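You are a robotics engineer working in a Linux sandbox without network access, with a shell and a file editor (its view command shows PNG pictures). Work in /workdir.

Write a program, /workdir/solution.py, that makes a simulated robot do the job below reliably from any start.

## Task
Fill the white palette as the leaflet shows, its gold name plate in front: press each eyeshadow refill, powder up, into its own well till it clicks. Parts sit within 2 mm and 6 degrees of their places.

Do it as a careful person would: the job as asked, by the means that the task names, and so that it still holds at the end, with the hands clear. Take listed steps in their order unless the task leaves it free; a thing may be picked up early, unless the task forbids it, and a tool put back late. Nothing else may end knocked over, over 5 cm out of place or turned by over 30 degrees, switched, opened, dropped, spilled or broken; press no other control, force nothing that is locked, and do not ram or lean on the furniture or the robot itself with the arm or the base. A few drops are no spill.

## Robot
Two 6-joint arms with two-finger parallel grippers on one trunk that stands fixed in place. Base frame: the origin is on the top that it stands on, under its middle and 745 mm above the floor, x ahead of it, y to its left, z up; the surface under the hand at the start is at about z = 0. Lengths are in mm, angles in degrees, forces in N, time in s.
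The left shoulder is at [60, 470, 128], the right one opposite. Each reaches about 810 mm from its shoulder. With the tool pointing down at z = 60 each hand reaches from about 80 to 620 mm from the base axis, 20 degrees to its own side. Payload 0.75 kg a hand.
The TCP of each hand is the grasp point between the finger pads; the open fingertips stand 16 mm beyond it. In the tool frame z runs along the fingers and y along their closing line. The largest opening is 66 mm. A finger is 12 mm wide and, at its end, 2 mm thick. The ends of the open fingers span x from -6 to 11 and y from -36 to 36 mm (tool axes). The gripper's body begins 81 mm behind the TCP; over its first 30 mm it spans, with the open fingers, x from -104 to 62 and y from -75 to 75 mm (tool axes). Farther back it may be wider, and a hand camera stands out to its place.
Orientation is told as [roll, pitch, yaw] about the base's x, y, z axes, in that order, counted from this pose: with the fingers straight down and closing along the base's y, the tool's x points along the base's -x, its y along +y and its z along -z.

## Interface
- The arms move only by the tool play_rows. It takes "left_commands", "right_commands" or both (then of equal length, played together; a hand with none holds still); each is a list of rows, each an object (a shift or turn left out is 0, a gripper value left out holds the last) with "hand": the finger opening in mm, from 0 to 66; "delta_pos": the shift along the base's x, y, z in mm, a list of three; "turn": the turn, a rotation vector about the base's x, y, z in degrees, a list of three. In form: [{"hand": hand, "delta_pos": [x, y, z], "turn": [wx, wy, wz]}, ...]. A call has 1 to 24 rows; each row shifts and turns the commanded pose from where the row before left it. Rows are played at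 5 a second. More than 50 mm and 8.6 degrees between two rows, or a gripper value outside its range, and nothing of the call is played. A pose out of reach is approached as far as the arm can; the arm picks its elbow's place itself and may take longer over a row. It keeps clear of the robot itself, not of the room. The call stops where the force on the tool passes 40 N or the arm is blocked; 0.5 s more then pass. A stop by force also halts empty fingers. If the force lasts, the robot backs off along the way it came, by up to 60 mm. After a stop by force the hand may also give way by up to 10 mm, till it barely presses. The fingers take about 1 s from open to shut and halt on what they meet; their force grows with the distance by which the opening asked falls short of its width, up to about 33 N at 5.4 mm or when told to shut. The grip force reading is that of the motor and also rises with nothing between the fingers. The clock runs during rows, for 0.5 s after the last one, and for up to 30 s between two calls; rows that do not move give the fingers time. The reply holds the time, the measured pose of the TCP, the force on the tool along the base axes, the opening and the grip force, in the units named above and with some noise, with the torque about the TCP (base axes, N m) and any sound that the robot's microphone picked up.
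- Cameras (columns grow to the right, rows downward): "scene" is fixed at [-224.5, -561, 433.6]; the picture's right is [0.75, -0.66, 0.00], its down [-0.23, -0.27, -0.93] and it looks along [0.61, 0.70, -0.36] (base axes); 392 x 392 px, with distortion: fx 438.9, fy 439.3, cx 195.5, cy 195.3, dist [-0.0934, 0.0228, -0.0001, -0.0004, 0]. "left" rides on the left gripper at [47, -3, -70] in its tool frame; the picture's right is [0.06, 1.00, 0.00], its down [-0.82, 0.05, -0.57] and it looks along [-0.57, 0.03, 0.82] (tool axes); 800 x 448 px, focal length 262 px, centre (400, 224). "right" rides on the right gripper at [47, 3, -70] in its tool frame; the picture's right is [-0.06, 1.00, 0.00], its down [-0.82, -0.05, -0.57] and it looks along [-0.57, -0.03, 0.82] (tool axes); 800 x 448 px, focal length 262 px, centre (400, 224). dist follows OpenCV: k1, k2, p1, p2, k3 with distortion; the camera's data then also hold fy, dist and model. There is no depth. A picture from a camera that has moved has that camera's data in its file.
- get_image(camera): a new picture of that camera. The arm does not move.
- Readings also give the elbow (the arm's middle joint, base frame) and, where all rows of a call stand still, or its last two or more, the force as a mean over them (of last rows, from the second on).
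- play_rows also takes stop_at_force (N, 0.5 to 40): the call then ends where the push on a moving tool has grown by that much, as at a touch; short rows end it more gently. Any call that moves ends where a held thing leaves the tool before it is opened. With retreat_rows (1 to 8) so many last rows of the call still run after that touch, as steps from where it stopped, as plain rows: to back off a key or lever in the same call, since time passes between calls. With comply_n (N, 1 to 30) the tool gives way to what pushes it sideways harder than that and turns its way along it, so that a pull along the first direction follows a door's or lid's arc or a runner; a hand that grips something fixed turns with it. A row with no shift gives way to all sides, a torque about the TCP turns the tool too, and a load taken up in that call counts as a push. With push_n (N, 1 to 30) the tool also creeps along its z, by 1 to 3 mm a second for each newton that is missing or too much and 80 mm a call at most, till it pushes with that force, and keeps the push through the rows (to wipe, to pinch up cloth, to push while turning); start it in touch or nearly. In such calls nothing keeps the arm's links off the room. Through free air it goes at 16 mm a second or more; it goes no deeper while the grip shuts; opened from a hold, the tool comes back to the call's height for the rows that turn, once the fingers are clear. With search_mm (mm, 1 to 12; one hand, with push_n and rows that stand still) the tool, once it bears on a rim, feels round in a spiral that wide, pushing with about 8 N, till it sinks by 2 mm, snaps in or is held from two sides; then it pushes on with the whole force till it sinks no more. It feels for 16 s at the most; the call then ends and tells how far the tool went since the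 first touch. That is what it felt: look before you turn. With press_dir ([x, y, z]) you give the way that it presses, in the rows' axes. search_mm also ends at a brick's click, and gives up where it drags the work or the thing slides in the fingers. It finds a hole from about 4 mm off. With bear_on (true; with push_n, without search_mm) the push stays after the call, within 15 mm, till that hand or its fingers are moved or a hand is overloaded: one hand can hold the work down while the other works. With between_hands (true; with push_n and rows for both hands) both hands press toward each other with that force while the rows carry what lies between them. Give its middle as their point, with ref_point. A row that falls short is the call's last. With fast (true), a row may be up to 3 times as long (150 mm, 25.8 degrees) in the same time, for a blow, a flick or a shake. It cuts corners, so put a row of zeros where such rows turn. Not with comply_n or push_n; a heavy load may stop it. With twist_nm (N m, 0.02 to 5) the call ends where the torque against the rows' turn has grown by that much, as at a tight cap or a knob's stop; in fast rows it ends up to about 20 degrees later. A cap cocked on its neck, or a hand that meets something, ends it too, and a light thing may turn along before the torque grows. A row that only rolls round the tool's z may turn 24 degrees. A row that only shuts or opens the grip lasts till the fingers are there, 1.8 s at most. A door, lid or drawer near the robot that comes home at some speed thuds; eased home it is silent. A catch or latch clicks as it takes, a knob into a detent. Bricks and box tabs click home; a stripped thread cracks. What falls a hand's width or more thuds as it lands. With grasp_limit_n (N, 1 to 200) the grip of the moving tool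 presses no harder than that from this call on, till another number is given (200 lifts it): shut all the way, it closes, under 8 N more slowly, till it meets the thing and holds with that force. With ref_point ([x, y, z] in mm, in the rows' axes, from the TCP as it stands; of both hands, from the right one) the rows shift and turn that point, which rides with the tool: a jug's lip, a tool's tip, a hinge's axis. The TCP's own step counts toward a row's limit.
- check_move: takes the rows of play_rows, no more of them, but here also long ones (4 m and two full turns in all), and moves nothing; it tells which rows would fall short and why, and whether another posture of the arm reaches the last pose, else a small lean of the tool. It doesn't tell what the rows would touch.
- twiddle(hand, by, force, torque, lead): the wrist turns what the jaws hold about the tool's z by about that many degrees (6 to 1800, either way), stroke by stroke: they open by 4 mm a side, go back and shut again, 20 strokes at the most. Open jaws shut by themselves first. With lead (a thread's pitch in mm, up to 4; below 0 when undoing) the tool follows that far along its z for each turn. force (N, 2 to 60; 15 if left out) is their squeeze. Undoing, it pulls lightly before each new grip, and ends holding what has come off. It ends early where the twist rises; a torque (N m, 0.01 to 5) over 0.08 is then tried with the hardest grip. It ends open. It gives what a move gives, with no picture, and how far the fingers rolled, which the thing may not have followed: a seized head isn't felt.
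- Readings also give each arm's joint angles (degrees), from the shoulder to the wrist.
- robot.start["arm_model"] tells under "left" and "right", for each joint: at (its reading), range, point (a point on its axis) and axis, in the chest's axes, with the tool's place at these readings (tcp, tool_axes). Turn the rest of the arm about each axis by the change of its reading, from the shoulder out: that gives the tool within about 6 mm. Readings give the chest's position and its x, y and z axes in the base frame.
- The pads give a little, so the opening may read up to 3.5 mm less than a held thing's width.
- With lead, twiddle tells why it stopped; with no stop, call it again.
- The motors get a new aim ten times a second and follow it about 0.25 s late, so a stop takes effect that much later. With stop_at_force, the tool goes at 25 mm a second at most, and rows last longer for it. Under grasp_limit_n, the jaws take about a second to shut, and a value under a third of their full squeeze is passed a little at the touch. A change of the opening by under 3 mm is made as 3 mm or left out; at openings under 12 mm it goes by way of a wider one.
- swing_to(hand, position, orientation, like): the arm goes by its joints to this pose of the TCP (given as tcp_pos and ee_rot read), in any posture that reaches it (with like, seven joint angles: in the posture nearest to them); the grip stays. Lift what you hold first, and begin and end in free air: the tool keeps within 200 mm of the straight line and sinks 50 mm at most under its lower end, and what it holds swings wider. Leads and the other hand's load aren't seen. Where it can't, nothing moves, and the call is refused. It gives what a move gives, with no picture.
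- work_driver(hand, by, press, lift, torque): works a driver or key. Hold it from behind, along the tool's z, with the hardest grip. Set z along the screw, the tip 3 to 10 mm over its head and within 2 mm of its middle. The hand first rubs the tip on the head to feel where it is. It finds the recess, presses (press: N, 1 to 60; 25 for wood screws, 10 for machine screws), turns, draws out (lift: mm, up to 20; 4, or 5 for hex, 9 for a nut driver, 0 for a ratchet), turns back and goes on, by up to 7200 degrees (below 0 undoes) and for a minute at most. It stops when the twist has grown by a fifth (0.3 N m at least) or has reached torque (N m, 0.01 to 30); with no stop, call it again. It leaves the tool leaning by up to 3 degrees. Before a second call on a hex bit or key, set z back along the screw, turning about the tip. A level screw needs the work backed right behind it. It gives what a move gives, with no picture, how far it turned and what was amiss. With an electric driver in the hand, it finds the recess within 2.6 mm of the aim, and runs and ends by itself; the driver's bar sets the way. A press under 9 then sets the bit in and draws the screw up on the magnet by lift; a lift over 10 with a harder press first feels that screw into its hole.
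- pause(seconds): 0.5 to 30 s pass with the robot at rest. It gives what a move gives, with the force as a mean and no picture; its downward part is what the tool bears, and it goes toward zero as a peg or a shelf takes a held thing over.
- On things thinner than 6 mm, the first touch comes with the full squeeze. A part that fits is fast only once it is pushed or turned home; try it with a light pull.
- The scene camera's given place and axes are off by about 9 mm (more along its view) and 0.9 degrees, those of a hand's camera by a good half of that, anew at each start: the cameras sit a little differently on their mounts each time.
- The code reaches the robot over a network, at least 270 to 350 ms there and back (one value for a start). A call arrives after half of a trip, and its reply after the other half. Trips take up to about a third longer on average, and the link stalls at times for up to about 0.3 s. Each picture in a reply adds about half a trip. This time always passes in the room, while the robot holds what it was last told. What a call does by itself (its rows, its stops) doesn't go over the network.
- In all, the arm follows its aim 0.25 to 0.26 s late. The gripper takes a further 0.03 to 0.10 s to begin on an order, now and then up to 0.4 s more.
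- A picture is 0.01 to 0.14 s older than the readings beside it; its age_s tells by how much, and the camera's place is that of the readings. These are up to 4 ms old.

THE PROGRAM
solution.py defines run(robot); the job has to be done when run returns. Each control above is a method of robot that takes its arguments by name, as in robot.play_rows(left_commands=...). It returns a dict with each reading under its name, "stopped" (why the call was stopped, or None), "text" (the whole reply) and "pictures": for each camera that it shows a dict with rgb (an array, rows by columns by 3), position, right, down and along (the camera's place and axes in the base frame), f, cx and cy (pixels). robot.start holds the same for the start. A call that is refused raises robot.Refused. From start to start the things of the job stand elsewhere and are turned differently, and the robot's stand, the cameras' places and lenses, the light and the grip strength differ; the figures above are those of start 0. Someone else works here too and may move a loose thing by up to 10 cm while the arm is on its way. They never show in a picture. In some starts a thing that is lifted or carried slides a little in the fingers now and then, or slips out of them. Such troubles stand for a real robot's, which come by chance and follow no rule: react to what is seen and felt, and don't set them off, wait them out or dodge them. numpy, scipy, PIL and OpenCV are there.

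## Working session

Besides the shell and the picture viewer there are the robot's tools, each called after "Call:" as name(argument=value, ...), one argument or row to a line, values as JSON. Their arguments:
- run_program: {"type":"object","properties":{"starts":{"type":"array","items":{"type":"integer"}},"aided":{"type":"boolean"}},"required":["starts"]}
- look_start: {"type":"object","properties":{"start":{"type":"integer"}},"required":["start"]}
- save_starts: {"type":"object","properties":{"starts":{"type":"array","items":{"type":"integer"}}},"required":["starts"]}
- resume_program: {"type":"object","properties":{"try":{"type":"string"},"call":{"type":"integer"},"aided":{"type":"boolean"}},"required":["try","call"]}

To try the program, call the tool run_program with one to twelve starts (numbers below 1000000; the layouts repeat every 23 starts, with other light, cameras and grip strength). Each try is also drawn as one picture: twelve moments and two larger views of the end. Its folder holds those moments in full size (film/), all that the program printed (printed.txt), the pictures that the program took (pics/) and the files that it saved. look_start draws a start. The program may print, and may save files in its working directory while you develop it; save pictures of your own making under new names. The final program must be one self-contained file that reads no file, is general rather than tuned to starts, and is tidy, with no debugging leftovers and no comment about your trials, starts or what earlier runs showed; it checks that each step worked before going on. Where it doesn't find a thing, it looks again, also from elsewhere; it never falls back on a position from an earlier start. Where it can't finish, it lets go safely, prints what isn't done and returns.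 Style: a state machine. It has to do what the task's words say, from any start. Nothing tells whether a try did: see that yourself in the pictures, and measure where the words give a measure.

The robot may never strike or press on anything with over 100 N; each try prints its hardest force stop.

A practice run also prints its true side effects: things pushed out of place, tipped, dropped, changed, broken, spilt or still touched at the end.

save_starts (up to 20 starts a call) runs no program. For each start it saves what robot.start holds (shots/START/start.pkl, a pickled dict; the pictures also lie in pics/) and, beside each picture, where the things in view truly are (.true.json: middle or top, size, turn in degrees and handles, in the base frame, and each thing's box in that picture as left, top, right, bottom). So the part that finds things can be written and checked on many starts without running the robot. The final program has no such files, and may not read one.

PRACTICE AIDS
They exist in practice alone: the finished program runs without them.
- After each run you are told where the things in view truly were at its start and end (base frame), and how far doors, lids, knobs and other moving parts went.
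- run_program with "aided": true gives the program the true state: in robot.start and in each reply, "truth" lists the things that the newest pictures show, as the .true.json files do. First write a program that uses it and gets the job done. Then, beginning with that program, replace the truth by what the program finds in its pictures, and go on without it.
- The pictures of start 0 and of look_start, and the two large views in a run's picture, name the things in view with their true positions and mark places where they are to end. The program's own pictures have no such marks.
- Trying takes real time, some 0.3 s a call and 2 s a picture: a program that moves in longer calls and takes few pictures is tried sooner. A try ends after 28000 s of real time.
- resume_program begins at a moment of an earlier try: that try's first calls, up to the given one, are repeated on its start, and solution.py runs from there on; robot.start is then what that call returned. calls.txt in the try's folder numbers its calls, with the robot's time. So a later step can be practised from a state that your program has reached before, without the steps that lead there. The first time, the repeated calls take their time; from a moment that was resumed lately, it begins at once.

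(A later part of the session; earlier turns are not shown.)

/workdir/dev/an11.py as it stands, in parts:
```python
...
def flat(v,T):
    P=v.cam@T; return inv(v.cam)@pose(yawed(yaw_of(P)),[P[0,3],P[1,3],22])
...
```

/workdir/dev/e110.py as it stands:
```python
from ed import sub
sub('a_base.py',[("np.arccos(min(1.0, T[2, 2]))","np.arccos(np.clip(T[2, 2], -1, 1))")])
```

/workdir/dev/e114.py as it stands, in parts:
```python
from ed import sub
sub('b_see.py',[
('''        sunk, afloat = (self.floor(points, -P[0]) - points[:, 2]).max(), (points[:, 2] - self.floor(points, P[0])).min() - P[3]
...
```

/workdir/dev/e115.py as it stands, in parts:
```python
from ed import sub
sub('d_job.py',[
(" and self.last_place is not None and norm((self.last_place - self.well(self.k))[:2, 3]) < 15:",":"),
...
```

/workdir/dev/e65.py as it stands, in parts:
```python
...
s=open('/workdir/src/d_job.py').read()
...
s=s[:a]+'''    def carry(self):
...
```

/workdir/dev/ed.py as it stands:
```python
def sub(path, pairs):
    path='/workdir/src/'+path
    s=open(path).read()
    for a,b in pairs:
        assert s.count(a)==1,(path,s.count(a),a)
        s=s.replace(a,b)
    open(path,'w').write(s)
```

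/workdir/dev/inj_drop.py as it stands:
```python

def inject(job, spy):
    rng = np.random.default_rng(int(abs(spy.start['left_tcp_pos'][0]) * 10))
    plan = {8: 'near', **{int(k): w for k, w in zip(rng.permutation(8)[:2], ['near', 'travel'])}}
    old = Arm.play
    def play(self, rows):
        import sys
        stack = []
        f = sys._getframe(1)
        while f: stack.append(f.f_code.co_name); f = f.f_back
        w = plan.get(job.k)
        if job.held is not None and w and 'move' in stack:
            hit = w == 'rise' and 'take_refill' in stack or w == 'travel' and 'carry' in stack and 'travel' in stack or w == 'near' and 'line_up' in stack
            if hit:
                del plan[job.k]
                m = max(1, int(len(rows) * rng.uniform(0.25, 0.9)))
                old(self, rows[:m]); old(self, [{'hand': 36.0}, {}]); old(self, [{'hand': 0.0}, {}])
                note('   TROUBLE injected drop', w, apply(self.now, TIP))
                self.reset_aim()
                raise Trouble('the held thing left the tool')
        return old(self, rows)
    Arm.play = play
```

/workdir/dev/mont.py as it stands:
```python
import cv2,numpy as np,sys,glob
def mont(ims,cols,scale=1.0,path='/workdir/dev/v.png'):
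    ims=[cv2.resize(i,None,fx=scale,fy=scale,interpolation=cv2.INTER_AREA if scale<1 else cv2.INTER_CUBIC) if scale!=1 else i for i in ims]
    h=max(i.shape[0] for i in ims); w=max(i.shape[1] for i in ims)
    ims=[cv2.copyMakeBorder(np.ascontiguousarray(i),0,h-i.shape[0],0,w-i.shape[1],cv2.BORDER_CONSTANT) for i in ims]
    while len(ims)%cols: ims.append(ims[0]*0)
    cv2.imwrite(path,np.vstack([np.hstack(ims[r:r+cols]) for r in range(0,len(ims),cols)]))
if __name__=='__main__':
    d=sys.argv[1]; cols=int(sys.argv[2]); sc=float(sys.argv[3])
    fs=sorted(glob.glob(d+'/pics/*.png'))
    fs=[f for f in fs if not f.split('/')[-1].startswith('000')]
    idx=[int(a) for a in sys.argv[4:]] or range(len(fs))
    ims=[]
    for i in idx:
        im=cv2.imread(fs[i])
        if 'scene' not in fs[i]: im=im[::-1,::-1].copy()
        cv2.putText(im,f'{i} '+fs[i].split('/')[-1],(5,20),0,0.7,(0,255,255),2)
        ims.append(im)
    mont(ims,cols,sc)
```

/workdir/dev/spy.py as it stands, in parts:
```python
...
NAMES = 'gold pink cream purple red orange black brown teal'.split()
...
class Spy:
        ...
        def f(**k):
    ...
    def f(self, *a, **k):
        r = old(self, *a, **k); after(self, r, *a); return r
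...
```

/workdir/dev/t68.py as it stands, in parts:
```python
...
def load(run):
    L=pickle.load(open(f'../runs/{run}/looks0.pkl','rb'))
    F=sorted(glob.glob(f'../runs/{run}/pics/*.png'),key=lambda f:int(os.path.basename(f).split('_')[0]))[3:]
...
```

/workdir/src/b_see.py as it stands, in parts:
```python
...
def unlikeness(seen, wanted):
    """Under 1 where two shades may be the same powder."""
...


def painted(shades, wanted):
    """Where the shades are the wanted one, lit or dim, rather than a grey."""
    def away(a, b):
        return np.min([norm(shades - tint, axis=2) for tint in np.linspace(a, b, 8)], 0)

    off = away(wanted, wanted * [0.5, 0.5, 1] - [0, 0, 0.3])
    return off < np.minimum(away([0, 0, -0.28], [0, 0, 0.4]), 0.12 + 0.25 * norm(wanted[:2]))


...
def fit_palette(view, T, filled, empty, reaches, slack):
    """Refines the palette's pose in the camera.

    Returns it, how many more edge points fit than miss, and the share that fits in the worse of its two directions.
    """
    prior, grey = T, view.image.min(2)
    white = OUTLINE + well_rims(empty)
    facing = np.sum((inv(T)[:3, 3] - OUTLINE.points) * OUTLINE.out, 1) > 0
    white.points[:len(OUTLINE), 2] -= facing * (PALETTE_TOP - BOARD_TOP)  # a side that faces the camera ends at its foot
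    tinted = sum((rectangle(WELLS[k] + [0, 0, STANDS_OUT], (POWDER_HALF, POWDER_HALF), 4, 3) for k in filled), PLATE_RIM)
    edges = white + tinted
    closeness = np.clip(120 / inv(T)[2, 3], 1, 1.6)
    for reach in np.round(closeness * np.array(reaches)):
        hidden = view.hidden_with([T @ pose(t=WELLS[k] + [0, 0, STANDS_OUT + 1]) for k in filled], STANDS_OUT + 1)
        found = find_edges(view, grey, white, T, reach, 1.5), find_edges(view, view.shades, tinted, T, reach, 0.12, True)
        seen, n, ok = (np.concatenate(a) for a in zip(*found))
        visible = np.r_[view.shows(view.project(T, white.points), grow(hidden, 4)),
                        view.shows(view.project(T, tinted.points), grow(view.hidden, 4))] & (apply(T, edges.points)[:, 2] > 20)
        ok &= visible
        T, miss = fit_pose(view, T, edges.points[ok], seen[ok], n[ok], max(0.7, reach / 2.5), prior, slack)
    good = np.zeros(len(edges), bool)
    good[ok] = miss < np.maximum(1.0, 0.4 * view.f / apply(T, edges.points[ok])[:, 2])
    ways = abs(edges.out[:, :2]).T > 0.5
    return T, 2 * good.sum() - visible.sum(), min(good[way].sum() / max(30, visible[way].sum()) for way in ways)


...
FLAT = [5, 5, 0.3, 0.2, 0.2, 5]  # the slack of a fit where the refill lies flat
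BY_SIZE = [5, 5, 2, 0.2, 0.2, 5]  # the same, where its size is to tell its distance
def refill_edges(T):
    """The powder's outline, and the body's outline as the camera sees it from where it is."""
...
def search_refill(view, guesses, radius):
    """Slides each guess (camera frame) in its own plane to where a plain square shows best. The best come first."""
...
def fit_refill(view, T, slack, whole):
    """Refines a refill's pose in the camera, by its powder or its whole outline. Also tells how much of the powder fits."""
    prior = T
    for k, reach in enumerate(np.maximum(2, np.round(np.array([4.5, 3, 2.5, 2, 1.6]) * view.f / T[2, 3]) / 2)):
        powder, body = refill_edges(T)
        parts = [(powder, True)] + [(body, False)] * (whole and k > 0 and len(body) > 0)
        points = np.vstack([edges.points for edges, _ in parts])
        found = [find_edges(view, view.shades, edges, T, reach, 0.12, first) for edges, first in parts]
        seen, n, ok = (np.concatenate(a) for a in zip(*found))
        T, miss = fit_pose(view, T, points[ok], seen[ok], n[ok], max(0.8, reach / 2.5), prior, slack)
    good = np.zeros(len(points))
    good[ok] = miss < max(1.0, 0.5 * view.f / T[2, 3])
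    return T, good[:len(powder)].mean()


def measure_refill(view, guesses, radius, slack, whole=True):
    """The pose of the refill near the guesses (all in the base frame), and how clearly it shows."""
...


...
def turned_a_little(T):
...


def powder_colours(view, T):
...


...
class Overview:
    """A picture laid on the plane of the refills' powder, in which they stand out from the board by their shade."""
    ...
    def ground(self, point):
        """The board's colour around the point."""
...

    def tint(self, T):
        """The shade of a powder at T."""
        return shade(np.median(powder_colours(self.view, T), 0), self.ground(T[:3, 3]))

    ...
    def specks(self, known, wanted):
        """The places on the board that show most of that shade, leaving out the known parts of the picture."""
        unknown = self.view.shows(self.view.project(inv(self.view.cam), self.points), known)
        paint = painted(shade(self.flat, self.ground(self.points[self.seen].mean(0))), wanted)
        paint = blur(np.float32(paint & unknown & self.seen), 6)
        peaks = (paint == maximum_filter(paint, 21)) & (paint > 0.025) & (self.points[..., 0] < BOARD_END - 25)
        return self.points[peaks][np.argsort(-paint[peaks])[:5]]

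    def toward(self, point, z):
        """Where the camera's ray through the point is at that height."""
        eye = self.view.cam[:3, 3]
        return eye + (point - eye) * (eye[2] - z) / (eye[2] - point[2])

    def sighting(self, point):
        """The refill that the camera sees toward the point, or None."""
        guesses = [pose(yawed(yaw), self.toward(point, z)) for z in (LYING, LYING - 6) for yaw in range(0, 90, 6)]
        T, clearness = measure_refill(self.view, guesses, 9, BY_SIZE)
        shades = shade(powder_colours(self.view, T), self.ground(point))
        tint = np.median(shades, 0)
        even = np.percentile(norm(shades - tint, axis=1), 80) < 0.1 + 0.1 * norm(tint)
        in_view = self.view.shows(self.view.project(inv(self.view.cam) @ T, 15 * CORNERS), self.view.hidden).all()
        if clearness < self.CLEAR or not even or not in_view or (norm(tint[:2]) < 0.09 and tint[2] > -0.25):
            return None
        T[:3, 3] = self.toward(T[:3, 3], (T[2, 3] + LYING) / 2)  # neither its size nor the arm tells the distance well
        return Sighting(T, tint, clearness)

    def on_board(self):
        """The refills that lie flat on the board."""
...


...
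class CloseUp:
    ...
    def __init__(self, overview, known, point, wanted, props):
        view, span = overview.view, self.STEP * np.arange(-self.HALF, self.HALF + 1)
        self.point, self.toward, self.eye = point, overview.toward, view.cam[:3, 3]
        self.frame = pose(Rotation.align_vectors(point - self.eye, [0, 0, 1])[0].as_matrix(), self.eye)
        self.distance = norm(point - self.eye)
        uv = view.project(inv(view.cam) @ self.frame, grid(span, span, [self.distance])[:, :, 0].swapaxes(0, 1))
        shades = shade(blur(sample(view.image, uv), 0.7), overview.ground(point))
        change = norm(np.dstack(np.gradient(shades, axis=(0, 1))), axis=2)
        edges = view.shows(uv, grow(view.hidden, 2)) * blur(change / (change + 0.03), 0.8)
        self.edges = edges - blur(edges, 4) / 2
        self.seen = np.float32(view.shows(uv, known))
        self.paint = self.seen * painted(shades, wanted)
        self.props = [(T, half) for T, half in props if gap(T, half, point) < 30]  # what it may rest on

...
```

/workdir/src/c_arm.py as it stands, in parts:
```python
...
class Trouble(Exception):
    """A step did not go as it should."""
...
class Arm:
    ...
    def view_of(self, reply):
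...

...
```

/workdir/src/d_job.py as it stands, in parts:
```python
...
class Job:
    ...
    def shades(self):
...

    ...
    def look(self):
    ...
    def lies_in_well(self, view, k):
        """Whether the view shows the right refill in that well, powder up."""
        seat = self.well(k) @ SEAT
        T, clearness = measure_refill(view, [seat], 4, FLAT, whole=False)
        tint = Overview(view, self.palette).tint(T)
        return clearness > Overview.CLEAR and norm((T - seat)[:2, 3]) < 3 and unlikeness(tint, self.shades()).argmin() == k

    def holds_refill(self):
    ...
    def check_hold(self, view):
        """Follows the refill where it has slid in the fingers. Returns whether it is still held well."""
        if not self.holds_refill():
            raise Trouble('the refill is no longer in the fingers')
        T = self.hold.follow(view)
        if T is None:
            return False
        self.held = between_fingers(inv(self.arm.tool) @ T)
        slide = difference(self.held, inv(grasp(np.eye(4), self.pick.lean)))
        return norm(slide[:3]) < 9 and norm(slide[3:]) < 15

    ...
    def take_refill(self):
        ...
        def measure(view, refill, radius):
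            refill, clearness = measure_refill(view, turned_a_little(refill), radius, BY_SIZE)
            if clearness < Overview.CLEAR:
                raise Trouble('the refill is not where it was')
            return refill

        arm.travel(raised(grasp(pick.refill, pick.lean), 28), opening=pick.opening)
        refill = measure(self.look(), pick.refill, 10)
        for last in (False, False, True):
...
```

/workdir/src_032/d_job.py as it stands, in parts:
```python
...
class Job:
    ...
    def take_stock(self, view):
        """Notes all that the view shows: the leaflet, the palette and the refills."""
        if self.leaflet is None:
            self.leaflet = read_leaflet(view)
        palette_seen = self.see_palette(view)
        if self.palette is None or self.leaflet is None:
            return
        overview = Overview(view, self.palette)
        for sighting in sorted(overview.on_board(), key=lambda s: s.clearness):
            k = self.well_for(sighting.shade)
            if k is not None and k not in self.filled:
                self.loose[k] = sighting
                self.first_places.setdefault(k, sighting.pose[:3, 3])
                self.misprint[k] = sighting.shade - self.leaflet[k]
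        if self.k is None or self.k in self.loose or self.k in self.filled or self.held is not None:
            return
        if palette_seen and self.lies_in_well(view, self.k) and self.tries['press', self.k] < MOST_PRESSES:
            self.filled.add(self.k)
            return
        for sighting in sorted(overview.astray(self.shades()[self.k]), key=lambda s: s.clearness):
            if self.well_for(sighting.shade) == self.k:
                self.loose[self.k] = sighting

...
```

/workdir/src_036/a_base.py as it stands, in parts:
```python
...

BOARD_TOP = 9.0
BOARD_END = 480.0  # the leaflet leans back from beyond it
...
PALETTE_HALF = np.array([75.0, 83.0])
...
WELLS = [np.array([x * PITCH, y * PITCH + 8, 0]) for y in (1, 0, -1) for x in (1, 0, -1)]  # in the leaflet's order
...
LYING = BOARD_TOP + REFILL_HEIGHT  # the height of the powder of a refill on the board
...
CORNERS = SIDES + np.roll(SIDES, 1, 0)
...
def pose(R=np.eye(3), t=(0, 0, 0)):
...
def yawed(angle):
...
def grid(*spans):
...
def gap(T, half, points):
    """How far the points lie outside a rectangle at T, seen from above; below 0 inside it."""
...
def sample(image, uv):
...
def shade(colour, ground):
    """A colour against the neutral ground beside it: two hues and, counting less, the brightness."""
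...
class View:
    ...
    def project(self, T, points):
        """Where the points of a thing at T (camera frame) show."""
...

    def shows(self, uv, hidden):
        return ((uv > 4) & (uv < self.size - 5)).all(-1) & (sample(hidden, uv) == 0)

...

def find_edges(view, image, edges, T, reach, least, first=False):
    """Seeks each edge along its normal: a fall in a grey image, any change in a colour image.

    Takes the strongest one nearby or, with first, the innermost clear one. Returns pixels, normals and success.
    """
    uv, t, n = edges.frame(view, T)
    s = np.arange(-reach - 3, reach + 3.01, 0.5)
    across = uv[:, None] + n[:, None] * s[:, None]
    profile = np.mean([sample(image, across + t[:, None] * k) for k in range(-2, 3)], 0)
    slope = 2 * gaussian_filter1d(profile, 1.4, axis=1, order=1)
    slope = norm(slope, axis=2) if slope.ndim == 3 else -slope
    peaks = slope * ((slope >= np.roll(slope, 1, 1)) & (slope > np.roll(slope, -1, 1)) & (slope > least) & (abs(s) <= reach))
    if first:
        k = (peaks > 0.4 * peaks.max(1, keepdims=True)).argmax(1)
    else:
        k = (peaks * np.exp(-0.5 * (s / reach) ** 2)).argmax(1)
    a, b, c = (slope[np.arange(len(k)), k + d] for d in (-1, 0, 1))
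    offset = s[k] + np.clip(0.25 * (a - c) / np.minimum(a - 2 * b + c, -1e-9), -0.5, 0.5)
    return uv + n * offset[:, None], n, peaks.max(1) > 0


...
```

View /workdir/dev/v.png

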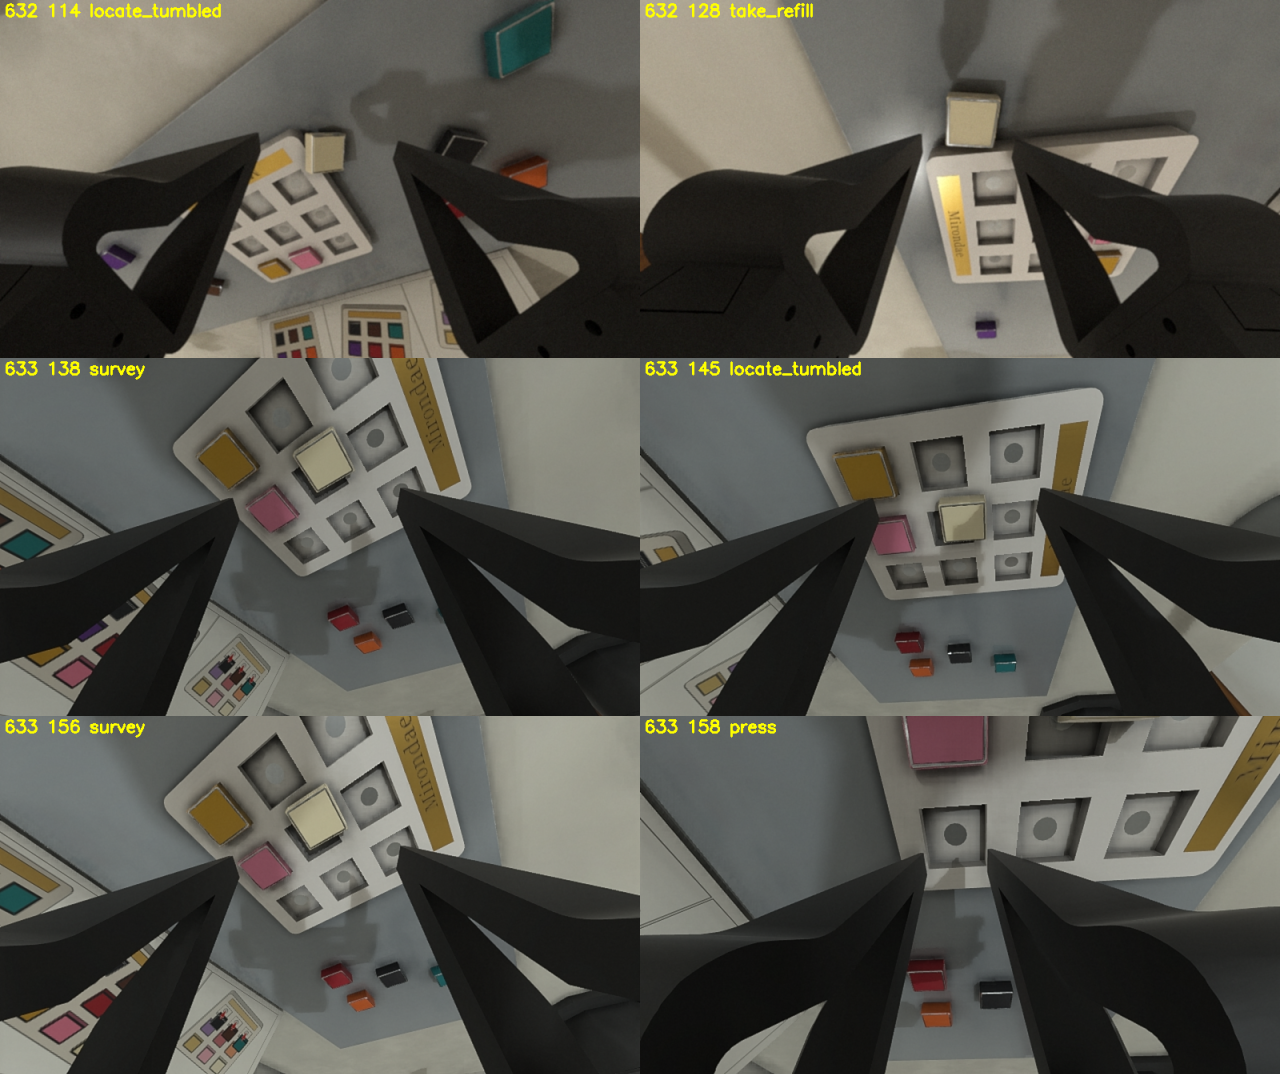

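```bash
cd /workdir/dev; cat > t72.py <<'EOF'
from t68 import *
np.set_printoptions(precision=2,suppress=True,linewidth=200)
WALLS=grid((-23,23),(-15,31),[0]).reshape(-1,3)
WALLS=np.r_[WALLS,grid((-68,68),(-38,8,54),[0]).reshape(-1,3)]
for run in sorted(glob.glob('../runs/03[5-7]*/looks0.pkl')):
    L=load(run.split('/')[2]); E=[];C=[];W=[];fp=0;n=0
    for l in L:
        if not l.get('levelled') or l['shades'] is None or l['held'] is not None: continue
        v=view_of(l); seat=l['palette']@pose(t=WELLS[2]+[0,0,6])
        if not v.shows(v.project(inv(v.cam)@seat,15*CORNERS),v.hidden).all() or norm(seat[:3,3]-v.cam[:3,3])>260: continue
        tr=l['truth']; c=np.array(tr['cream eyeshadow refill']['centre']); p=tr['white refill palette']
        w=np.array(p['centre'])+yawed(p['yaw'])@WELLS[2]; d=norm((c-w)[:2])
        if 5<d<50: continue
        if len(C if d<5 else E)>11: continue
        o=Overview(v,l['palette']); T,cl=measure_refill(v,[seat],4,FLAT,whole=False); t=o.tint(T)
        uv=v.project(inv(v.cam)@l['palette'],WALLS); ok=v.shows(uv,v.hidden)
        if not ok.any(): continue
        wh=shade(np.median(sample(v.image,uv[ok]),0),o.ground(T[:3,3]))
        (C if d<5 else E).append(np.r_[t-wh,cl]); W.append(wh); sh=l['shades'][2]
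        if d>5: n+=1; fp+=cl>0.33 and norm((T-seat)[:2,3])<3 and unlikeness(t,l['shades']).argmin()==2
    E,C,W=map(np.array,(E,C,W))
    print(run[8:20],'want',sh,'white',np.median(W,0),'empty g-b %.2f..%.2f'%(E[:,1].min(),E[:,1].max()) if len(E) else '','fp',fp,'/',n,'cream g-b %.2f..%.2f'%(C[:,1].min(),C[:,1].max()) if len(C) else '',np.median(C,0)[:3] if len(C) else '')
EOF
python3 t72.py; cat > t73.py <<'EOF'
from t68 import *
np.set_printoptions(precision=1,suppress=True,linewidth=200)
L=load('037_start632'); ims=[]
for l in L:
    if l['k']==2 and l['state']=='take_refill' and l['n']<165:
        v=view_of(l); tr=l['truth']['cream eyeshadow refill']; G=pose(yawed(tr['yaw']),np.array(tr['centre'])+[-2,4,6])
        T,cl=measure_refill(v,turned_a_little(G),10,BY_SIZE); print(l['n'],T[:3,3],round(cl,2),l['opening'])
        im=cv2.imread(l['file']); C=inv(v.cam)@T; uv=v.project(C,[0,0,0]); im=cv2.resize(cv2.getRectSubPix(im,(130,130),tuple(map(float,uv))),None,fx=3,fy=3,interpolation=cv2.INTER_CUBIC)
        for e in refill_edges(C):
            for q in v.project(C,e.points): cv2.circle(im,tuple(map(int,(q-uv+65)*3-0.5)),1,(0,0,255),-1)
        ims.append(im)
mont(ims[:6],3)
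EOF
python3 t73.py
```

```text
035_start624 want [0.08 0.16 0.19] white [0.05 0.03 0.22] empty g-b -0.00..0.00 fp 0 / 2 cream g-b 0.09..0.12 [ 0.03  0.1  -0.03]
035_start625 want [0.07 0.15 0.21] white [0.05 0.03 0.2 ] empty g-b -0.01..0.02 fp 1 / 2 cream g-b 0.09..0.10 [ 0.03  0.09 -0.02]
035_start626 want [0.06 0.16 0.19] white [0.04 0.02 0.2 ] empty g-b 0.01..0.02 fp 0 / 2 cream g-b 0.09..0.15 [ 0.03  0.09 -0.02]
035_start627 want [0.09 0.15 0.18] white [0.04 0.03 0.2 ] empty g-b 0.01..0.03 fp 0 / 2 cream g-b 0.09..0.13 [ 0.03  0.1  -0.01]
036_start625 want [0.07 0.15 0.19] white [0.05 0.03 0.19] empty g-b 0.00..0.02 fp 0 / 4 cream g-b 0.09..0.13 [ 0.03  0.09 -0.01]
036_start627 want [0.09 0.15 0.19] white [0.05 0.03 0.2 ] empty g-b -0.01..0.01 fp 0 / 2 cream g-b 0.09..0.12 [ 0.03  0.1  -0.02]
036_start628 want [0.08 0.16 0.2 ] white [0.05 0.03 0.22] empty g-b -0.00..0.02 fp 0 / 2 cream g-b 0.08..0.13 [ 0.04  0.1  -0.03]
036_start629 want [0.08 0.15 0.19] white [0.04 0.02 0.23] empty g-b -0.02..-0.02 fp 0 / 1 cream g-b 0.06..0.13 [ 0.03  0.1  -0.03]
036_start630 want [0.08 0.16 0.21] white [0.04 0.03 0.24] empty g-b -0.02..0.00 fp 0 / 12 cream g-b 0.09..0.13 [ 0.05  0.1  -0.11]
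036_start631 want [0.08 0.15 0.2 ] white [0.05 0.03 0.21]  fp 0 / 0 cream g-b 0.09..0.13 [ 0.03  0.1  -0.01]
037_start629 want [0.08 0.15 0.19] white [0.04 0.02 0.22] empty g-b 0.00..0.00 fp 0 / 1 cream g-b 0.09..0.12 [ 0.02  0.1  -0.03]
037_start630 want [0.07 0.16 0.18] white [0.05 0.03 0.22] empty g-b -0.01..0.02 fp 0 / 9 cream g-b 0.10..0.12 [ 0.03  0.11 -0.05]
037_start632 want [0.1  0.16 0.12] white [0.04 0.02 0.23] empty g-b -0.01..0.02 fp 0 / 12  
037_start633 want [0.07 0.15 0.21] white [0.05 0.04 0.22] empty g-b -0.04..0.03 fp 2 / 12  
037_start634 want [0.07 0.16 0.22] white [0.06 0.04 0.15] empty g-b -0.02..0.02 fp 1 / 5 cream g-b 0.09..0.11 [0.03 0.1  0.  ]
037_start635 want [0.07 0.15 0.17] white [0.04 0.02 0.22] empty g-b -0.01..-0.00 fp 0 / 3 cream g-b 0.09..0.13 [ 0.03  0.1  -0.06]
79 [ 364.4 -164.1   22.8] 0.93 44.2
83 [ 364.  -164.4   22.8] 0.75 28.8
95 [234.9 -50.2  21.1] 0.69 43.8
103 [235.7 -50.6  21.1] 0.58 28.8
128 [252.  154.4  29.5] 0.89 44.5
139 [251.4 153.3  21.7] 0.91 43.8
150 [251.6 155.   29.6] 0.97 44.2
161 [253.2 154.8  28.8] 0.94 43.8
```

View /workdir/dev/v.png

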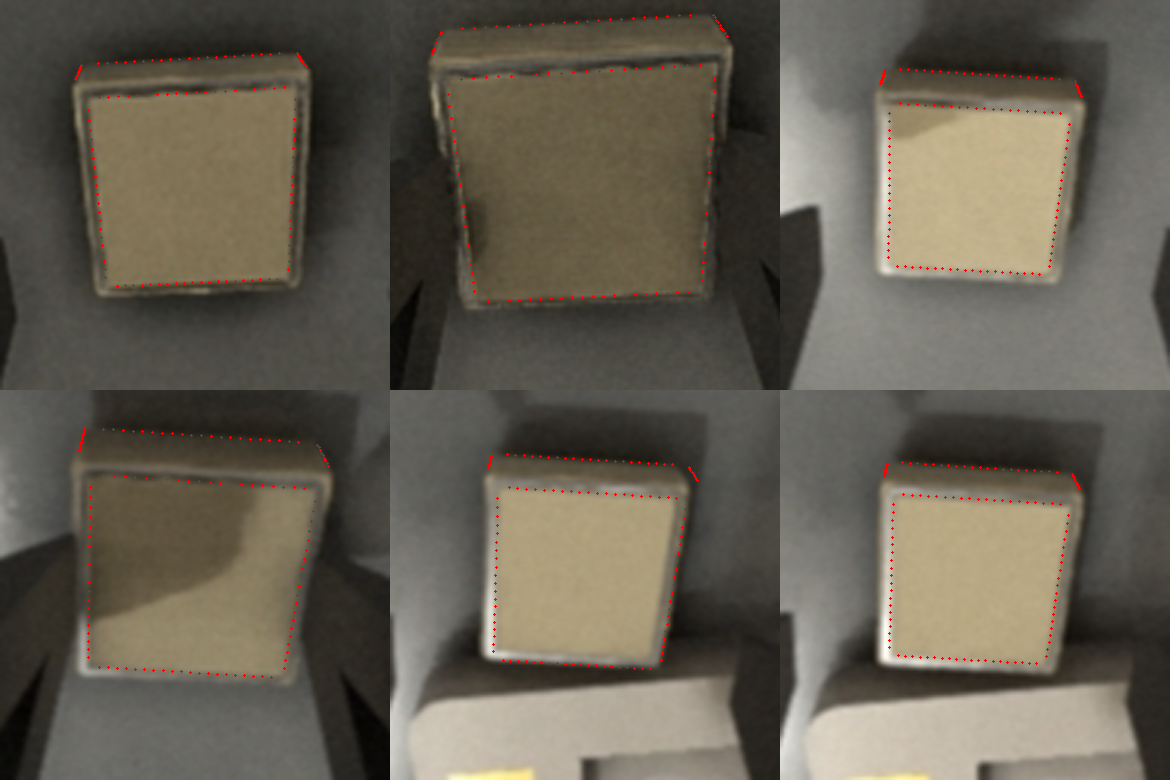

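```bash
cd /workdir/dev; cat > t74.py <<'EOF'
from t68 import *
from multiprocessing import Pool
np.set_printoptions(precision=1,suppress=True,linewidth=200)
Ls=[]
for run in sorted(glob.glob('../runs/03[4-9]*/looks0.pkl')):
    L=load(run.split('/')[2])
    for a,l in zip(L,L[1:]):
        if l['state']=='take_refill' and a['state']=='locate' and l['truth'][NAMES[l['k']]+' eyeshadow refill']['tilt']<3: l['prev']=a; Ls.append(l)
def job(l):
    v=view_of(l); a=l['prev']; tr=l['truth'][NAMES[l['k']]+' eyeshadow refill']
    S=[s for s in Overview(view_of(a),a['palette']).on_board() if unlikeness(s.shade,l['shades']).argmin()==l['k']]
    if not S: return None
    G=max(S,key=lambda s:s.clearness).pose
    guesses=turned_a_little(G)
    found = search_refill(v, [inv(v.cam) @ g for g in guesses], 10)
    out=[]
    for _,T in found:
        T,share=fit_refill(v,T,BY_SIZE,True); body=refill_edges(T)[1]
        b=find_edges(v,v.shades,body,T,2,0.12) if len(body) else None
        bs=np.mean(b[2]&(norm(b[0]-v.project(T,body.points),axis=1)<1.2)) if b else 1
        out.append(((v.cam@T)[2,3],share,search_refill(v,[T],1.5)[0][0],bs))
    return l['run'],l['n'],l['k'],G[2,3],bool(a.get('levelled')),np.array(out)
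with Pool(2) as p: R=[r for r in p.map(job,Ls) if r]
pickle.dump(R,open('R74.pkl','wb'))
EOF
time python3 t74.py; cat > t75.py <<'EOF'
import pickle,numpy as np
np.set_printoptions(precision=1,suppress=True,linewidth=200)
R=pickle.load(open('R74.pkl','rb'))
def ev(name,f,n=5,show=False):
    z=np.array([r[5][:n][f(r[5][:n],r[3]).argmax(),0] for r in R]); g=np.array([r[3] for r in R])
    print(name,len(z),'z pct',np.percentile(z,[0,1,10,50,90,99,100]),'z-g',np.percentile(z-g,[0,1,10,50,90,99,100]),'n>4:',np.sum(abs(z-g)>4))
    if show:
        for r,zz in zip(R,z):
            if abs(zz-r[3])>3.5: print('  ',r[:3],round(r[3],1),r[4],round(zz,1),r[5][:8,0],(r[5][:8,1]*r[5][:8,2]).round(2).tolist(),r[5][:8,3].round(2).tolist())
ev('now',lambda o,g:o[:,1]*o[:,2],show=True)
ev('prior',lambda o,g:o[:,1]*o[:,2]*np.exp(-.5*((o[:,0]-g)/8)**2),show=True)
ev('prior all',lambda o,g:o[:,1]*o[:,2]*np.exp(-.5*((o[:,0]-g)/8)**2),15)
ev('body',lambda o,g:o[:,1]*o[:,2]*(0.5+o[:,3]))
EOF
python3 t75.py | cut -c1-260
```

```text
now 319 z pct [15.7 17.8 20.4 22.1 24.2 29.9 34.8] z-g [-3.6 -2.8 -0.9  0.2  1.8  5.7  6.9] n>4: 4
   ('036_start629', 78, 2) 21.7 False 27.8 [27.8 27.9 27.8 27.8 27.8 27.9 27.8 22.4] [0.75, 0.75, 0.75, 0.75, 0.75, 0.75, 0.75, 0.85] [0.9, 0.9, 0.9, 0.9, 0.9, 0.9, 0.9, 0.95]
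   ('036_start629', 443, 7) 28.0 True 34.8 [34.8 34.8 34.8 34.8 34.8 34.8 34.8 34.7] [1.02, 1.02, 1.02, 1.02, 1.02, 1.02, 1.02, 1.03] [0.92, 0.92, 0.95, 0.92, 0.95, 0.95, 0.95, 0.95]
   ('036_start629', 470, 7) 27.2 False 33.9 [33.9 33.9 33.9 33.9 33.9 33.9 33.9 33.9] [1.27, 1.27, 1.27, 1.27, 1.27, 1.27, 1.27, 1.27] [0.95, 0.95, 0.95, 0.95, 0.95, 0.95, 0.95, 0.95]
   ('036_start629', 533, 8) 27.1 True 34.0 [34.  34.  34.  34.  34.  34.  33.9 33.9] [1.24, 1.25, 1.24, 1.24, 1.25, 1.25, 1.26, 1.26] [1.0, 1.0, 1.0, 1.0, 1.0, 1.0, 1.0, 1.0]
   ('037_start629', 466, 8) 21.2 True 24.9 [24.9 25.  25.  24.9 24.9 25.  25.  25. ] [1.18, 1.17, 1.17, 1.18, 1.18, 1.17, 1.16, 1.16] [1.0, 1.0, 1.0, 1.0, 1.0, 1.0, 1.0, 1.0]
   ('037_start630', 113, 2) 19.3 False 15.7 [15.7 15.7 15.8 15.8 15.7 15.7 15.8 21. ] [0.81, 0.81, 0.81, 0.81, 0.81, 0.81, 0.81, 0.54] [1.0, 1.0, 1.0, 1.0, 1.0, 1.0, 1.0, 0.82]
   ('037_start635', 34, 0) 23.3 False 27.1 [27.1 27.1 27.1 27.1 27.1 27.1 27.1 27.1] [0.97, 0.97, 0.97, 0.96, 0.96, 0.96, 0.97, 0.97] [1.0, 1.0, 1.0, 1.0, 1.0, 1.0, 1.0, 1.0]
prior 319 z pct [15.8 17.8 20.4 22.1 24.2 29.9 34.8] z-g [-3.5 -2.8 -0.9  0.2  1.7  5.7  6.9] n>4: 4
   ('036_start629', 78, 2) 21.7 False 27.8 [27.8 27.9 27.8 27.8 27.8 27.9 27.8 22.4] [0.75, 0.75, 0.75, 0.75, 0.75, 0.75, 0.75, 0.85] [0.9, 0.9, 0.9, 0.9, 0.9, 0.9, 0.9, 0.95]
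   ('036_start629', 443, 7) 28.0 True 34.8 [34.8 34.8 34.8 34.8 34.8 34.8 34.8 34.7] [1.02, 1.02, 1.02, 1.02, 1.02, 1.02, 1.02, 1.03] [0.92, 0.92, 0.95, 0.92, 0.95, 0.95, 0.95, 0.95]
   ('036_start629', 470, 7) 27.2 False 33.9 [33.9 33.9 33.9 33.9 33.9 33.9 33.9 33.9] [1.27, 1.27, 1.27, 1.27, 1.27, 1.27, 1.27, 1.27] [0.95, 0.95, 0.95, 0.95, 0.95, 0.95, 0.95, 0.95]
   ('036_start629', 533, 8) 27.1 True 34.0 [34.  34.  34.  34.  34.  34.  33.9 33.9] [1.24, 1.25, 1.24, 1.24, 1.25, 1.25, 1.26, 1.26] [1.0, 1.0, 1.0, 1.0, 1.0, 1.0, 1.0, 1.0]
   ('037_start629', 466, 8) 21.2 True 24.9 [24.9 25.  25.  24.9 24.9 25.  25.  25. ] [1.18, 1.17, 1.17, 1.18, 1.18, 1.17, 1.16, 1.16] [1.0, 1.0, 1.0, 1.0, 1.0, 1.0, 1.0, 1.0]
   ('037_start630', 113, 2) 19.3 False 15.8 [15.7 15.7 15.8 15.8 15.7 15.7 15.8 21. ] [0.81, 0.81, 0.81, 0.81, 0.81, 0.81, 0.81, 0.54] [1.0, 1.0, 1.0, 1.0, 1.0, 1.0, 1.0, 0.82]
   ('037_start635', 34, 0) 23.3 False 27.1 [27.1 27.1 27.1 27.1 27.1 27.1 27.1 27.1] [0.97, 0.97, 0.97, 0.96, 0.96, 0.96, 0.97, 0.97] [1.0, 1.0, 1.0, 1.0, 1.0, 1.0, 1.0, 1.0]
prior all 319 z pct [15.8 17.8 20.4 22.1 24.1 29.9 34.7] z-g [-3.4 -2.9 -0.9  0.2  1.6  3.7  6.9] n>4: 3
body 319 z pct [15.7 17.8 20.4 22.1 24.2 29.9 34.8] z-g [-3.6 -2.8 -0.9  0.2  1.8  5.7  6.9] n>4: 4
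real	6m37.623s
user	11m28.970s
sys	1m1.791s
```

```bash
cd /workdir/dev; python3 - <<'EOF' | cut -c1-250
import pickle,numpy as np
np.set_printoptions(precision=1,suppress=True,linewidth=300)
R=pickle.load(open('R74.pkl','rb'))
for r in R:
    if r[2]==2 and (r[0]=='037_start632' or np.ptp(r[5][:,0][r[5][:,1]*r[5][:,2]>0.5*(r[5][:,1]*r[5][:,2]).max()])>3): print(r[0][1:],r[1],round(r[3],1),int(r[4]),' '.join('%.0f:%.2f/%.1f'%(o[0],o[1]*o[2],o[3]) for o in r[5][np.unique(r[5][:,0].round(),return_index=True)[1]]), '| top5', r[5][:5,0].round().astype(int))
print(sum(r[2]==2 for r in R))
for r in R:
    s=r[5][:,1]*r[5][:,2]
    if r[2]!=2 and np.ptp(r[5][:,0][s>0.7*s.max()])>3: print(r[0][1:],r[1],r[2],round(r[3],1),int(r[4]),' '.join('%.0f:%.2f/%.1f'%(o[0],o[1]*o[2],o[3]) for o in r[5][np.unique(r[5][:,0].round(),return_index=True)[1]]))
EOF
```

```text
35_start624 118 26.3 0 24:0.75/1.0 29:0.71/0.9 | top5 [29 29 29 29 29]
36_start625 105 21.2 0 18:0.00/0.0 21:0.00/0.0 24:0.01/0.0 | top5 [24 21 24 24 21]
36_start629 78 21.7 0 22:0.85/0.9 28:0.75/0.9 | top5 [28 28 28 28 28]
37_start629 78 21.7 0 22:0.89/1.0 28:0.60/0.8 | top5 [22 22 28 22 28]
37_start630 113 19.3 0 16:0.81/1.0 17:0.57/0.7 18:0.54/0.7 21:0.54/0.8 | top5 [16 16 16 16 16]
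37_start632 79 22.2 0 23:0.93/1.0 | top5 [23 23 23 23 23]
37_start632 95 21.2 0 21:0.69/1.0 | top5 [21 21 21 21 21]
37_start632 128 27.3 1 29:0.88/0.8 30:0.89/0.9 | top5 [30 29 30 30 30]
37_start632 139 27.3 1 29:0.89/0.8 | top5 [29 29 29 29 29]
37_start632 150 27.3 1 29:0.96/0.8 30:0.97/0.8 | top5 [30 30 30 30 29]
37_start632 161 27.3 1 29:0.93/0.8 33:0.54/0.6 | top5 [29 29 29 29 33]
37_start632 172 27.5 1 30:0.87/1.0 | top5 [30 30 30 30 30]
37_start632 183 27.4 1 30:0.92/1.0 | top5 [30 30 30 30 30]
37_start632 194 27.2 1 29:0.98/0.7 | top5 [29 29 29 29 29]
37_start632 205 27.2 1 29:0.92/0.9 30:0.90/0.8 | top5 [29 29 29 29 30]
37_start632 216 27.3 1 29:0.89/0.8 | top5 [29 29 29 29 29]
37_start632 227 27.2 1 30:0.90/0.9 | top5 [30 30 30 30 30]
44
36_start630 295 1 22.9 1 20:0.01/0.0 23:0.01/0.0 26:0.01/0.0
```

```bash
cd /workdir/dev; cp -r ../src ../src_037; cat > e116.py <<'EOF'
from ed import sub
sub('a_base.py',[
('''    def shows(self, uv, hidden):
''','''    def toward(self, point, z):
        """Where the camera's ray through the point (base frame) is at that height."""
        eye = self.cam[:3, 3]
        return eye + (point - eye) * (eye[2] - z) / (eye[2] - point[2])

    def shows(self, uv, hidden):
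'''),
("k = (peaks > 0.4 * peaks","k = (peaks > P[0] * peaks"),
("BOARD_TOP = 9.0","P = [0.4]\nBOARD_TOP = 9.0"),
])
sub('b_see.py',[
('''def painted(shades, wanted):
    """Where the shades are the wanted one, lit or dim, rather than a grey."""
''','''def painted(shades, wanted, white):
    """Where the shades are the wanted one, lit or dim, rather than the board's grey or the palette's white."""
'''),
('''    return off < np.minimum(away([0, 0, -0.28], [0, 0, 0.4]), 0.12 + 0.25 * norm(wanted[:2]))
''','''    plain = np.minimum(*(away([*hue, -0.28], [*hue, 0.4]) for hue in ((0, 0), white[:2])))
    return off < np.minimum(plain, 0.12 + 0.25 * norm(wanted[:2]))
'''),
('''    def toward(self, point, z):
        """Where the camera's ray through the point is at that height."""
        eye = self.view.cam[:3, 3]
        return eye + (point - eye) * (eye[2] - z) / (eye[2] - point[2])

''',''),
("self.toward(point, z)) for z in (LYING","self.view.toward(point, z)) for z in (LYING"),
("T[:3, 3] = self.toward(T[:3, 3], (T[2, 3] + LYING) / 2)  # neither its size nor the arm tells the distance well",
 "T[:3, 3] = self.view.toward(T[:3, 3], (T[2, 3] + LYING) / 2)  # neither its size nor the arm tells the distance well"),
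("point, overview.toward, view.cam","point, view.toward, view.cam"),
('''    def tint(self, T):
''','''    def white(self):
        """The palette's shade."""
        colours = self.flat[self.seen & (gap(self.palette, PALETTE_HALF, self.points) < -2)]
        if len(colours) < 100:
            return np.zeros(3)
        palest = colours[colours.min(1) >= np.median(colours.min(1))]
        return shade(np.median(palest, 0), self.ground(self.palette[:3, 3]))

    def tint(self, T):
'''),
("self.points[self.seen].mean(0))), wanted)","self.points[self.seen].mean(0))), wanted, self.white())"),
("painted(shades, wanted)\n","painted(shades, wanted, overview.white())\n"),
])
sub('d_job.py',[
('''        tint = Overview(view, self.palette).tint(T)
        return clearness > Overview.CLEAR and norm((T - seat)[:2, 3]) < 3 and unlikeness(tint, self.shades()).argmin() == k
''','''        overview = Overview(view, self.palette)
        tint = overview.tint(T)
        empty = norm((tint - overview.white())[:2]) < 0.05 and tint[2] > -0.15
        in_place = clearness > Overview.CLEAR and norm((T - seat)[:2, 3]) < 3
        return in_place and not empty and unlikeness(tint, self.shades()).argmin() == k
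'''),
('''                raise Trouble('the refill is not where it was')
            return refill
''','''                raise Trouble('the refill is not where it was')
            if self.tries['miss', self.k] % 2:  # its size may have deceived, so the arm's height counts this time
                refill[:3, 3] = view.toward(refill[:3, 3], LYING)
            return refill
'''),
('''            if not self.holds_refill():
                raise Trouble('the fingers missed the refill')
            view = self.look()
''','''            if not self.holds_refill():
                self.tries['miss', self.k] += 1
                raise Trouble('the fingers missed the refill')
            view = self.look()
'''),
])
EOF
PYTHONPATH=. python3 e116.py
cat > t76.py <<'EOF'
from t68 import *
from multiprocessing import Pool
np.set_printoptions(precision=2,suppress=True,linewidth=200)
Ls=[]
for run in sorted(glob.glob('../runs/03[4-9]*/looks0.pkl')):
    n=0
    for l in load(run.split('/')[2]):
        if l.get('levelled') and l['shades'] is not None and l['held'] is None and l['state'] in('press','inspect','survey'):
            if l['state']=='survey':
                n+=1
                if n%8: continue
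            Ls.append(l)
def job(l):
    v=view_of(l); o=Overview(v,l['palette']); out=[]; tr=l['truth']; p=tr['white refill palette']
    for k in (2,6):
        if l['state']=='press' and l['k']!=k: continue
        seat=l['palette']@pose(t=WELLS[k]+[0,0,6])
        if not v.shows(v.project(inv(v.cam)@seat,15*CORNERS),v.hidden).all(): continue
        c=np.array(tr[NAMES[k]+' eyeshadow refill']['centre']); d=norm((c-np.array(p['centre'])-yawed(p['yaw'])@WELLS[k])[:2])
        T,cl=measure_refill(v,[seat],4,FLAT,whole=False); t=o.tint(T)
        if cl>0.33 and norm((T-seat)[:2,3])<3 and unlikeness(t,l['shades']).argmin()==k: out.append((k,d<5,l['state'],norm((t-o.white())[:2]),t[2],*o.white()))
    return out
with Pool(2) as p: R=sum(p.map(job,Ls),[])
for k in (2,6):
    for f in (True,False):
        a=np.array([r[3:] for r in R if r[0]==k and r[1]==f])
        if len(a): print(k,f,len(a),'hue',np.sort(a[:,0])[[0,min(1,len(a)-1),len(a)//2,-1]],'bright',np.percentile(a[:,1],[0,50,90,100]),'white',np.percentile(a[:,2:],[0,50,100],axis=0).ravel())
EOF
time python3 t76.py; time python3 t69.py "[{}]"
```

```text
2 True 47 hue [0.06 0.07 0.09 0.13] bright [0.04 0.18 0.27 0.3 ] white [0.01 0.01 0.08 0.05 0.04 0.17 0.1  0.06 0.32]
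6 True 24 hue [0.03 0.03 0.05 0.08] bright [-0.57 -0.51 -0.5  -0.42] white [0.04 0.02 0.02 0.05 0.03 0.15 0.09 0.06 0.17]
{}
   far 120/173 fp [0.58, 0.66] zmean 0.1 rms [ 4.3  3.1  1.9 13.8] gross 4 low [0.56 0.56 0.57 0.58 0.59]
   near board 86/92 fp [0.69] zmean -0.3 rms [7.2 4.6 1.3 9.9] gross 2 low [0.57 0.58 0.59 0.6  0.61]
   near pal 66/68 fp [] zmean -0.1 rms [2.5 2.3 2.  8.9] gross 3 low [0.61 0.61 0.65 0.69 0.7 ]
real	0m18.203s
user	0m29.286s
sys	0m4.774s

real	4m6.990s
user	7m54.865s
sys	0m8.066s
```

```bash
cd /workdir/dev; sed -i 's/norm((tint - overview.white())\[:2\]) < 0.05 /norm((tint - overview.white())[:2]) < 0.045 /' ../src/d_job.py; cat > t77.py <<'EOF'
from t68 import *
from multiprocessing import Pool
np.set_printoptions(precision=1,suppress=True,linewidth=200)
R0={(r[0],r[1]):r for r in pickle.load(open('R74.pkl','rb'))}
Ls=[]
for run in sorted(glob.glob('../runs/03[4-7]*/looks0.pkl')):
    L=load(run.split('/')[2])
    for a,l,b in zip(L,L[1:],L[2:]):
        if (l['run'],l['n']) in R0 and (l['k']==2 or l['n']%4==0) and l['truth'][NAMES[l['k']]+' eyeshadow refill']['centre'][2]<20: l['prev']=a; l['next']=b if b['state']=='take_refill' else None; Ls.append(l)
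def job(l):
    out=[]
    for r in (0.4,0.25,0.15):
        P[0]=r
        v=view_of(l); a=l['prev']
        S=[s for s in Overview(view_of(a),a['palette']).on_board() if unlikeness(s.shade,l['shades']).argmin()==l['k']]
        if not S: out.append([np.nan]*5); continue
        G=max(S,key=lambda s:s.clearness).pose
        T,c=measure_refill(v,turned_a_little(G),10,BY_SIZE)
        T2,c2=measure_refill(view_of(l['next']),turned_a_little(T),7,BY_SIZE) if l['next'] else (T,c)
        out.append([G[2,3],T[2,3],T2[2,3],c,c2])
    return l['run'],l['n'],l['k'],np.array(out)
with Pool(2) as p: R=p.map(job,Ls)
for name,rr in (('cream',[r for r in R if r[2]==2 and not(r[0]=='037_start632' and r[1]>140)]),('other',[r for r in R if r[2]!=2])):
    A=np.array([r[3] for r in rr]); print(name,len(rr))
    for i in range(3):
        a=A[:,i]; print('  lost',np.isnan(a[:,0]).sum(),'g',np.nanpercentile(a[:,0],[0,50,100]),'z',np.nanpercentile(a[:,1],[0,10,50,90,100]),'z2-z',np.nanpercentile(a[:,2]-a[:,1],[0,10,50,90,100]),'clear',np.nanpercentile(a[:,3:],[0,10,50],axis=0).T.round(2).tolist())
for r in R:
    if np.ptp(r[3][:,1])>2 or np.ptp(r[3][:,2])>2: print(r[:3],r[3][:,:3].ravel())
EOF
time python3 t77.py
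```

```text
cream 36
  lost 0 g [19.3 21.7 27.3] z [15.7 20.7 22.  26.  29.5] z2-z [-6.  -1.1 -0.1  0.6  3. ] clear [[0.01, 0.67, 0.81], [0.01, 0.5, 0.67]]
  lost 0 g [19.3 21.6 27.4] z [15.8 20.8 22.  24.  29.5] z2-z [-2.1 -1.  -0.2  0.3  0.7] clear [[0.01, 0.67, 0.82], [0.01, 0.5, 0.63]]
  lost 0 g [19.3 21.6 23.7] z [15.7 20.7 22.  23.9 24.3] z2-z [-2.  -1.  -0.3  0.3  0.7] clear [[0.01, 0.67, 0.82], [0.01, 0.48, 0.59]]
other 47
  lost 0 g [19.5 21.7 23. ] z [19.  20.2 21.5 23.1 24.4] z2-z [-2.7 -1.9 -0.7  0.1  0.3] clear [[0.83, 0.92, 1.23], [0.64, 0.93, 1.16]]
  lost 0 g [19.5 21.7 23. ] z [19.  20.  21.5 23.  24.4] z2-z [-2.5 -2.  -0.6  0.1  0.3] clear [[0.83, 0.87, 1.23], [0.68, 0.93, 1.16]]
  lost 0 g [19.5 21.7 23. ] z [19.  20.  21.5 23.  24.4] z2-z [-20.7  -2.   -0.8   0.    0.2] clear [[0.83, 0.88, 1.21], [0.12, 0.88, 1.13]]
('034_start622', 328, 7) [21.8 23.1 20.4 21.7 20.7 20.3 21.7 20.7 20.3]
('035_start624', 118, 2) [26.3 29.5 23.5 21.5 23.6 23.5 21.5 23.6 23.5]
('036_start628', 292, 6) [19.7 19.2 19.4 19.7 19.2 16.7 19.7 19.2 -1.4]
('036_start629', 78, 2) [21.7 27.8 22.4 21.7 22.3 22.4 21.7 22.3 22.3]
('037_start630', 113, 2) [19.3 15.7 18.7 19.3 15.8 16.4 19.3 15.7 16.4]
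('037_start632', 128, 2) [27.3 29.5 29.5 27.3 29.5 29.5 21.5 22.2 22.2]
('037_start632', 139, 2) [27.3 29.4 29.4 27.4 21.8 21.8 21.6 21.8 21.8]
('037_start632', 150, 2) [27.3 29.6 29.6 27.4 29.6 29.6 21.4 22.  22. ]
('037_start632', 161, 2) [27.3 28.8 28.8 27.3 28.8 28.8 21.7 21.3 21.3]
('037_start632', 172, 2) [27.5 29.8 29.8 27.5 29.8 29.8 21.7 22.6 22.6]
('037_start632', 183, 2) [27.4 29.6 29.6 27.4 29.6 29.6 21.8 22.1 22.1]
('037_start632', 194, 2) [27.2 29.3 29.3 27.2 29.4 29.4 21.4 21.9 21.9]
('037_start632', 205, 2) [27.2 29.2 29.2 27.3 29.6 29.6 21.5 22.1 22.1]
('037_start632', 216, 2) [27.3 29.  29.  27.4 28.9 28.9 21.5 21.4 21.4]
('037_start632', 227, 2) [27.2 29.9 29.9 27.3 29.9 29.9 21.7 22.5 22.5]
real	5m10.561s
user	9m12.960s
sys	0m46.510s
```

```bash
cd /workdir/dev; cat > e117.py <<'EOF'
from ed import sub
sub('a_base.py',[
("P = [0.4]\n",""),
("k = (peaks > P[0] * peaks","k = (peaks > first * peaks"),
("reach, least, first=False):","reach, least, first=0.0):"),
("    Takes the strongest one nearby or, with first, the innermost clear one. Returns pixels, normals and success.",
 "    Takes the strongest one nearby or, with first, the innermost that is that strong beside it.\n    Returns pixels, normals and success."),
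])
sub('b_see.py',[
("T, reach, 0.12, True)","T, reach, 0.12, 0.4)"),
('''    prior = T
    for k, reach''','''    prior, paleness = T, np.median(powder_colours(view, view.cam @ T), 0).min() + 1
    faintest = np.clip(12 / paleness, 0.15, 0.4)  # a pale powder meets its rim in a faint edge; a dark one is grainy
    for k, reach'''),
("parts = [(powder, True)] + [(body, False)]","parts = [(powder, faintest)] + [(body, 0)]"),
])
EOF
PYTHONPATH=. python3 e117.py; sed -i 's/for r in (0.4,0.25,0.15):/for r in (0,):/; s/        P\[0\]=r//; s/for i in range(3):/for i in range(1):/; s/and not(r\[0\]==.037_start632. and r\[1\]>140)//; s/l\[.n.\]%4==0/l["n"]%4<2/' t77.py; time python3 t77.py; cd ..; awk 'length>128{print FILENAME": "FNR": "length}' src/*.py; grep -n "P\[" src/*.py;  sh dev/build.sh dev/spy.py dev/inj_drop.py
```

```text
cream 44
  lost 0 g [19.3 21.6 23.7] z [15.7 21.2 22.  23.8 24.3] z2-z [-2.  -1.  -0.1  0.   0.7] clear [[0.01, 0.7, 0.85], [0.01, 0.49, 0.65]]
other 123
  lost 0 g [18.9 21.8 24.5] z [17.7 20.3 22.  23.4 26.4] z2-z [-2.6 -1.8 -0.5  0.1  1. ] clear [[0.71, 0.87, 1.12], [0.64, 0.85, 1.12]]
1752 solution.py
real	3m22.900s
user	5m51.628s
sys	0m30.721s
```

```bash
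cd /workdir/dev; cat > e118.py <<'EOF'
from ed import sub
sub('a_base.py',[("with first, the innermost that is that strong beside it.","given first, the innermost one with that share of the greatest strength.")])
EOF
PYTHONPATH=. python3 e118.py; cd ..; sh dev/build.sh dev/spy.py dev/inj_drop.py
```

```text
1752 solution.py
```

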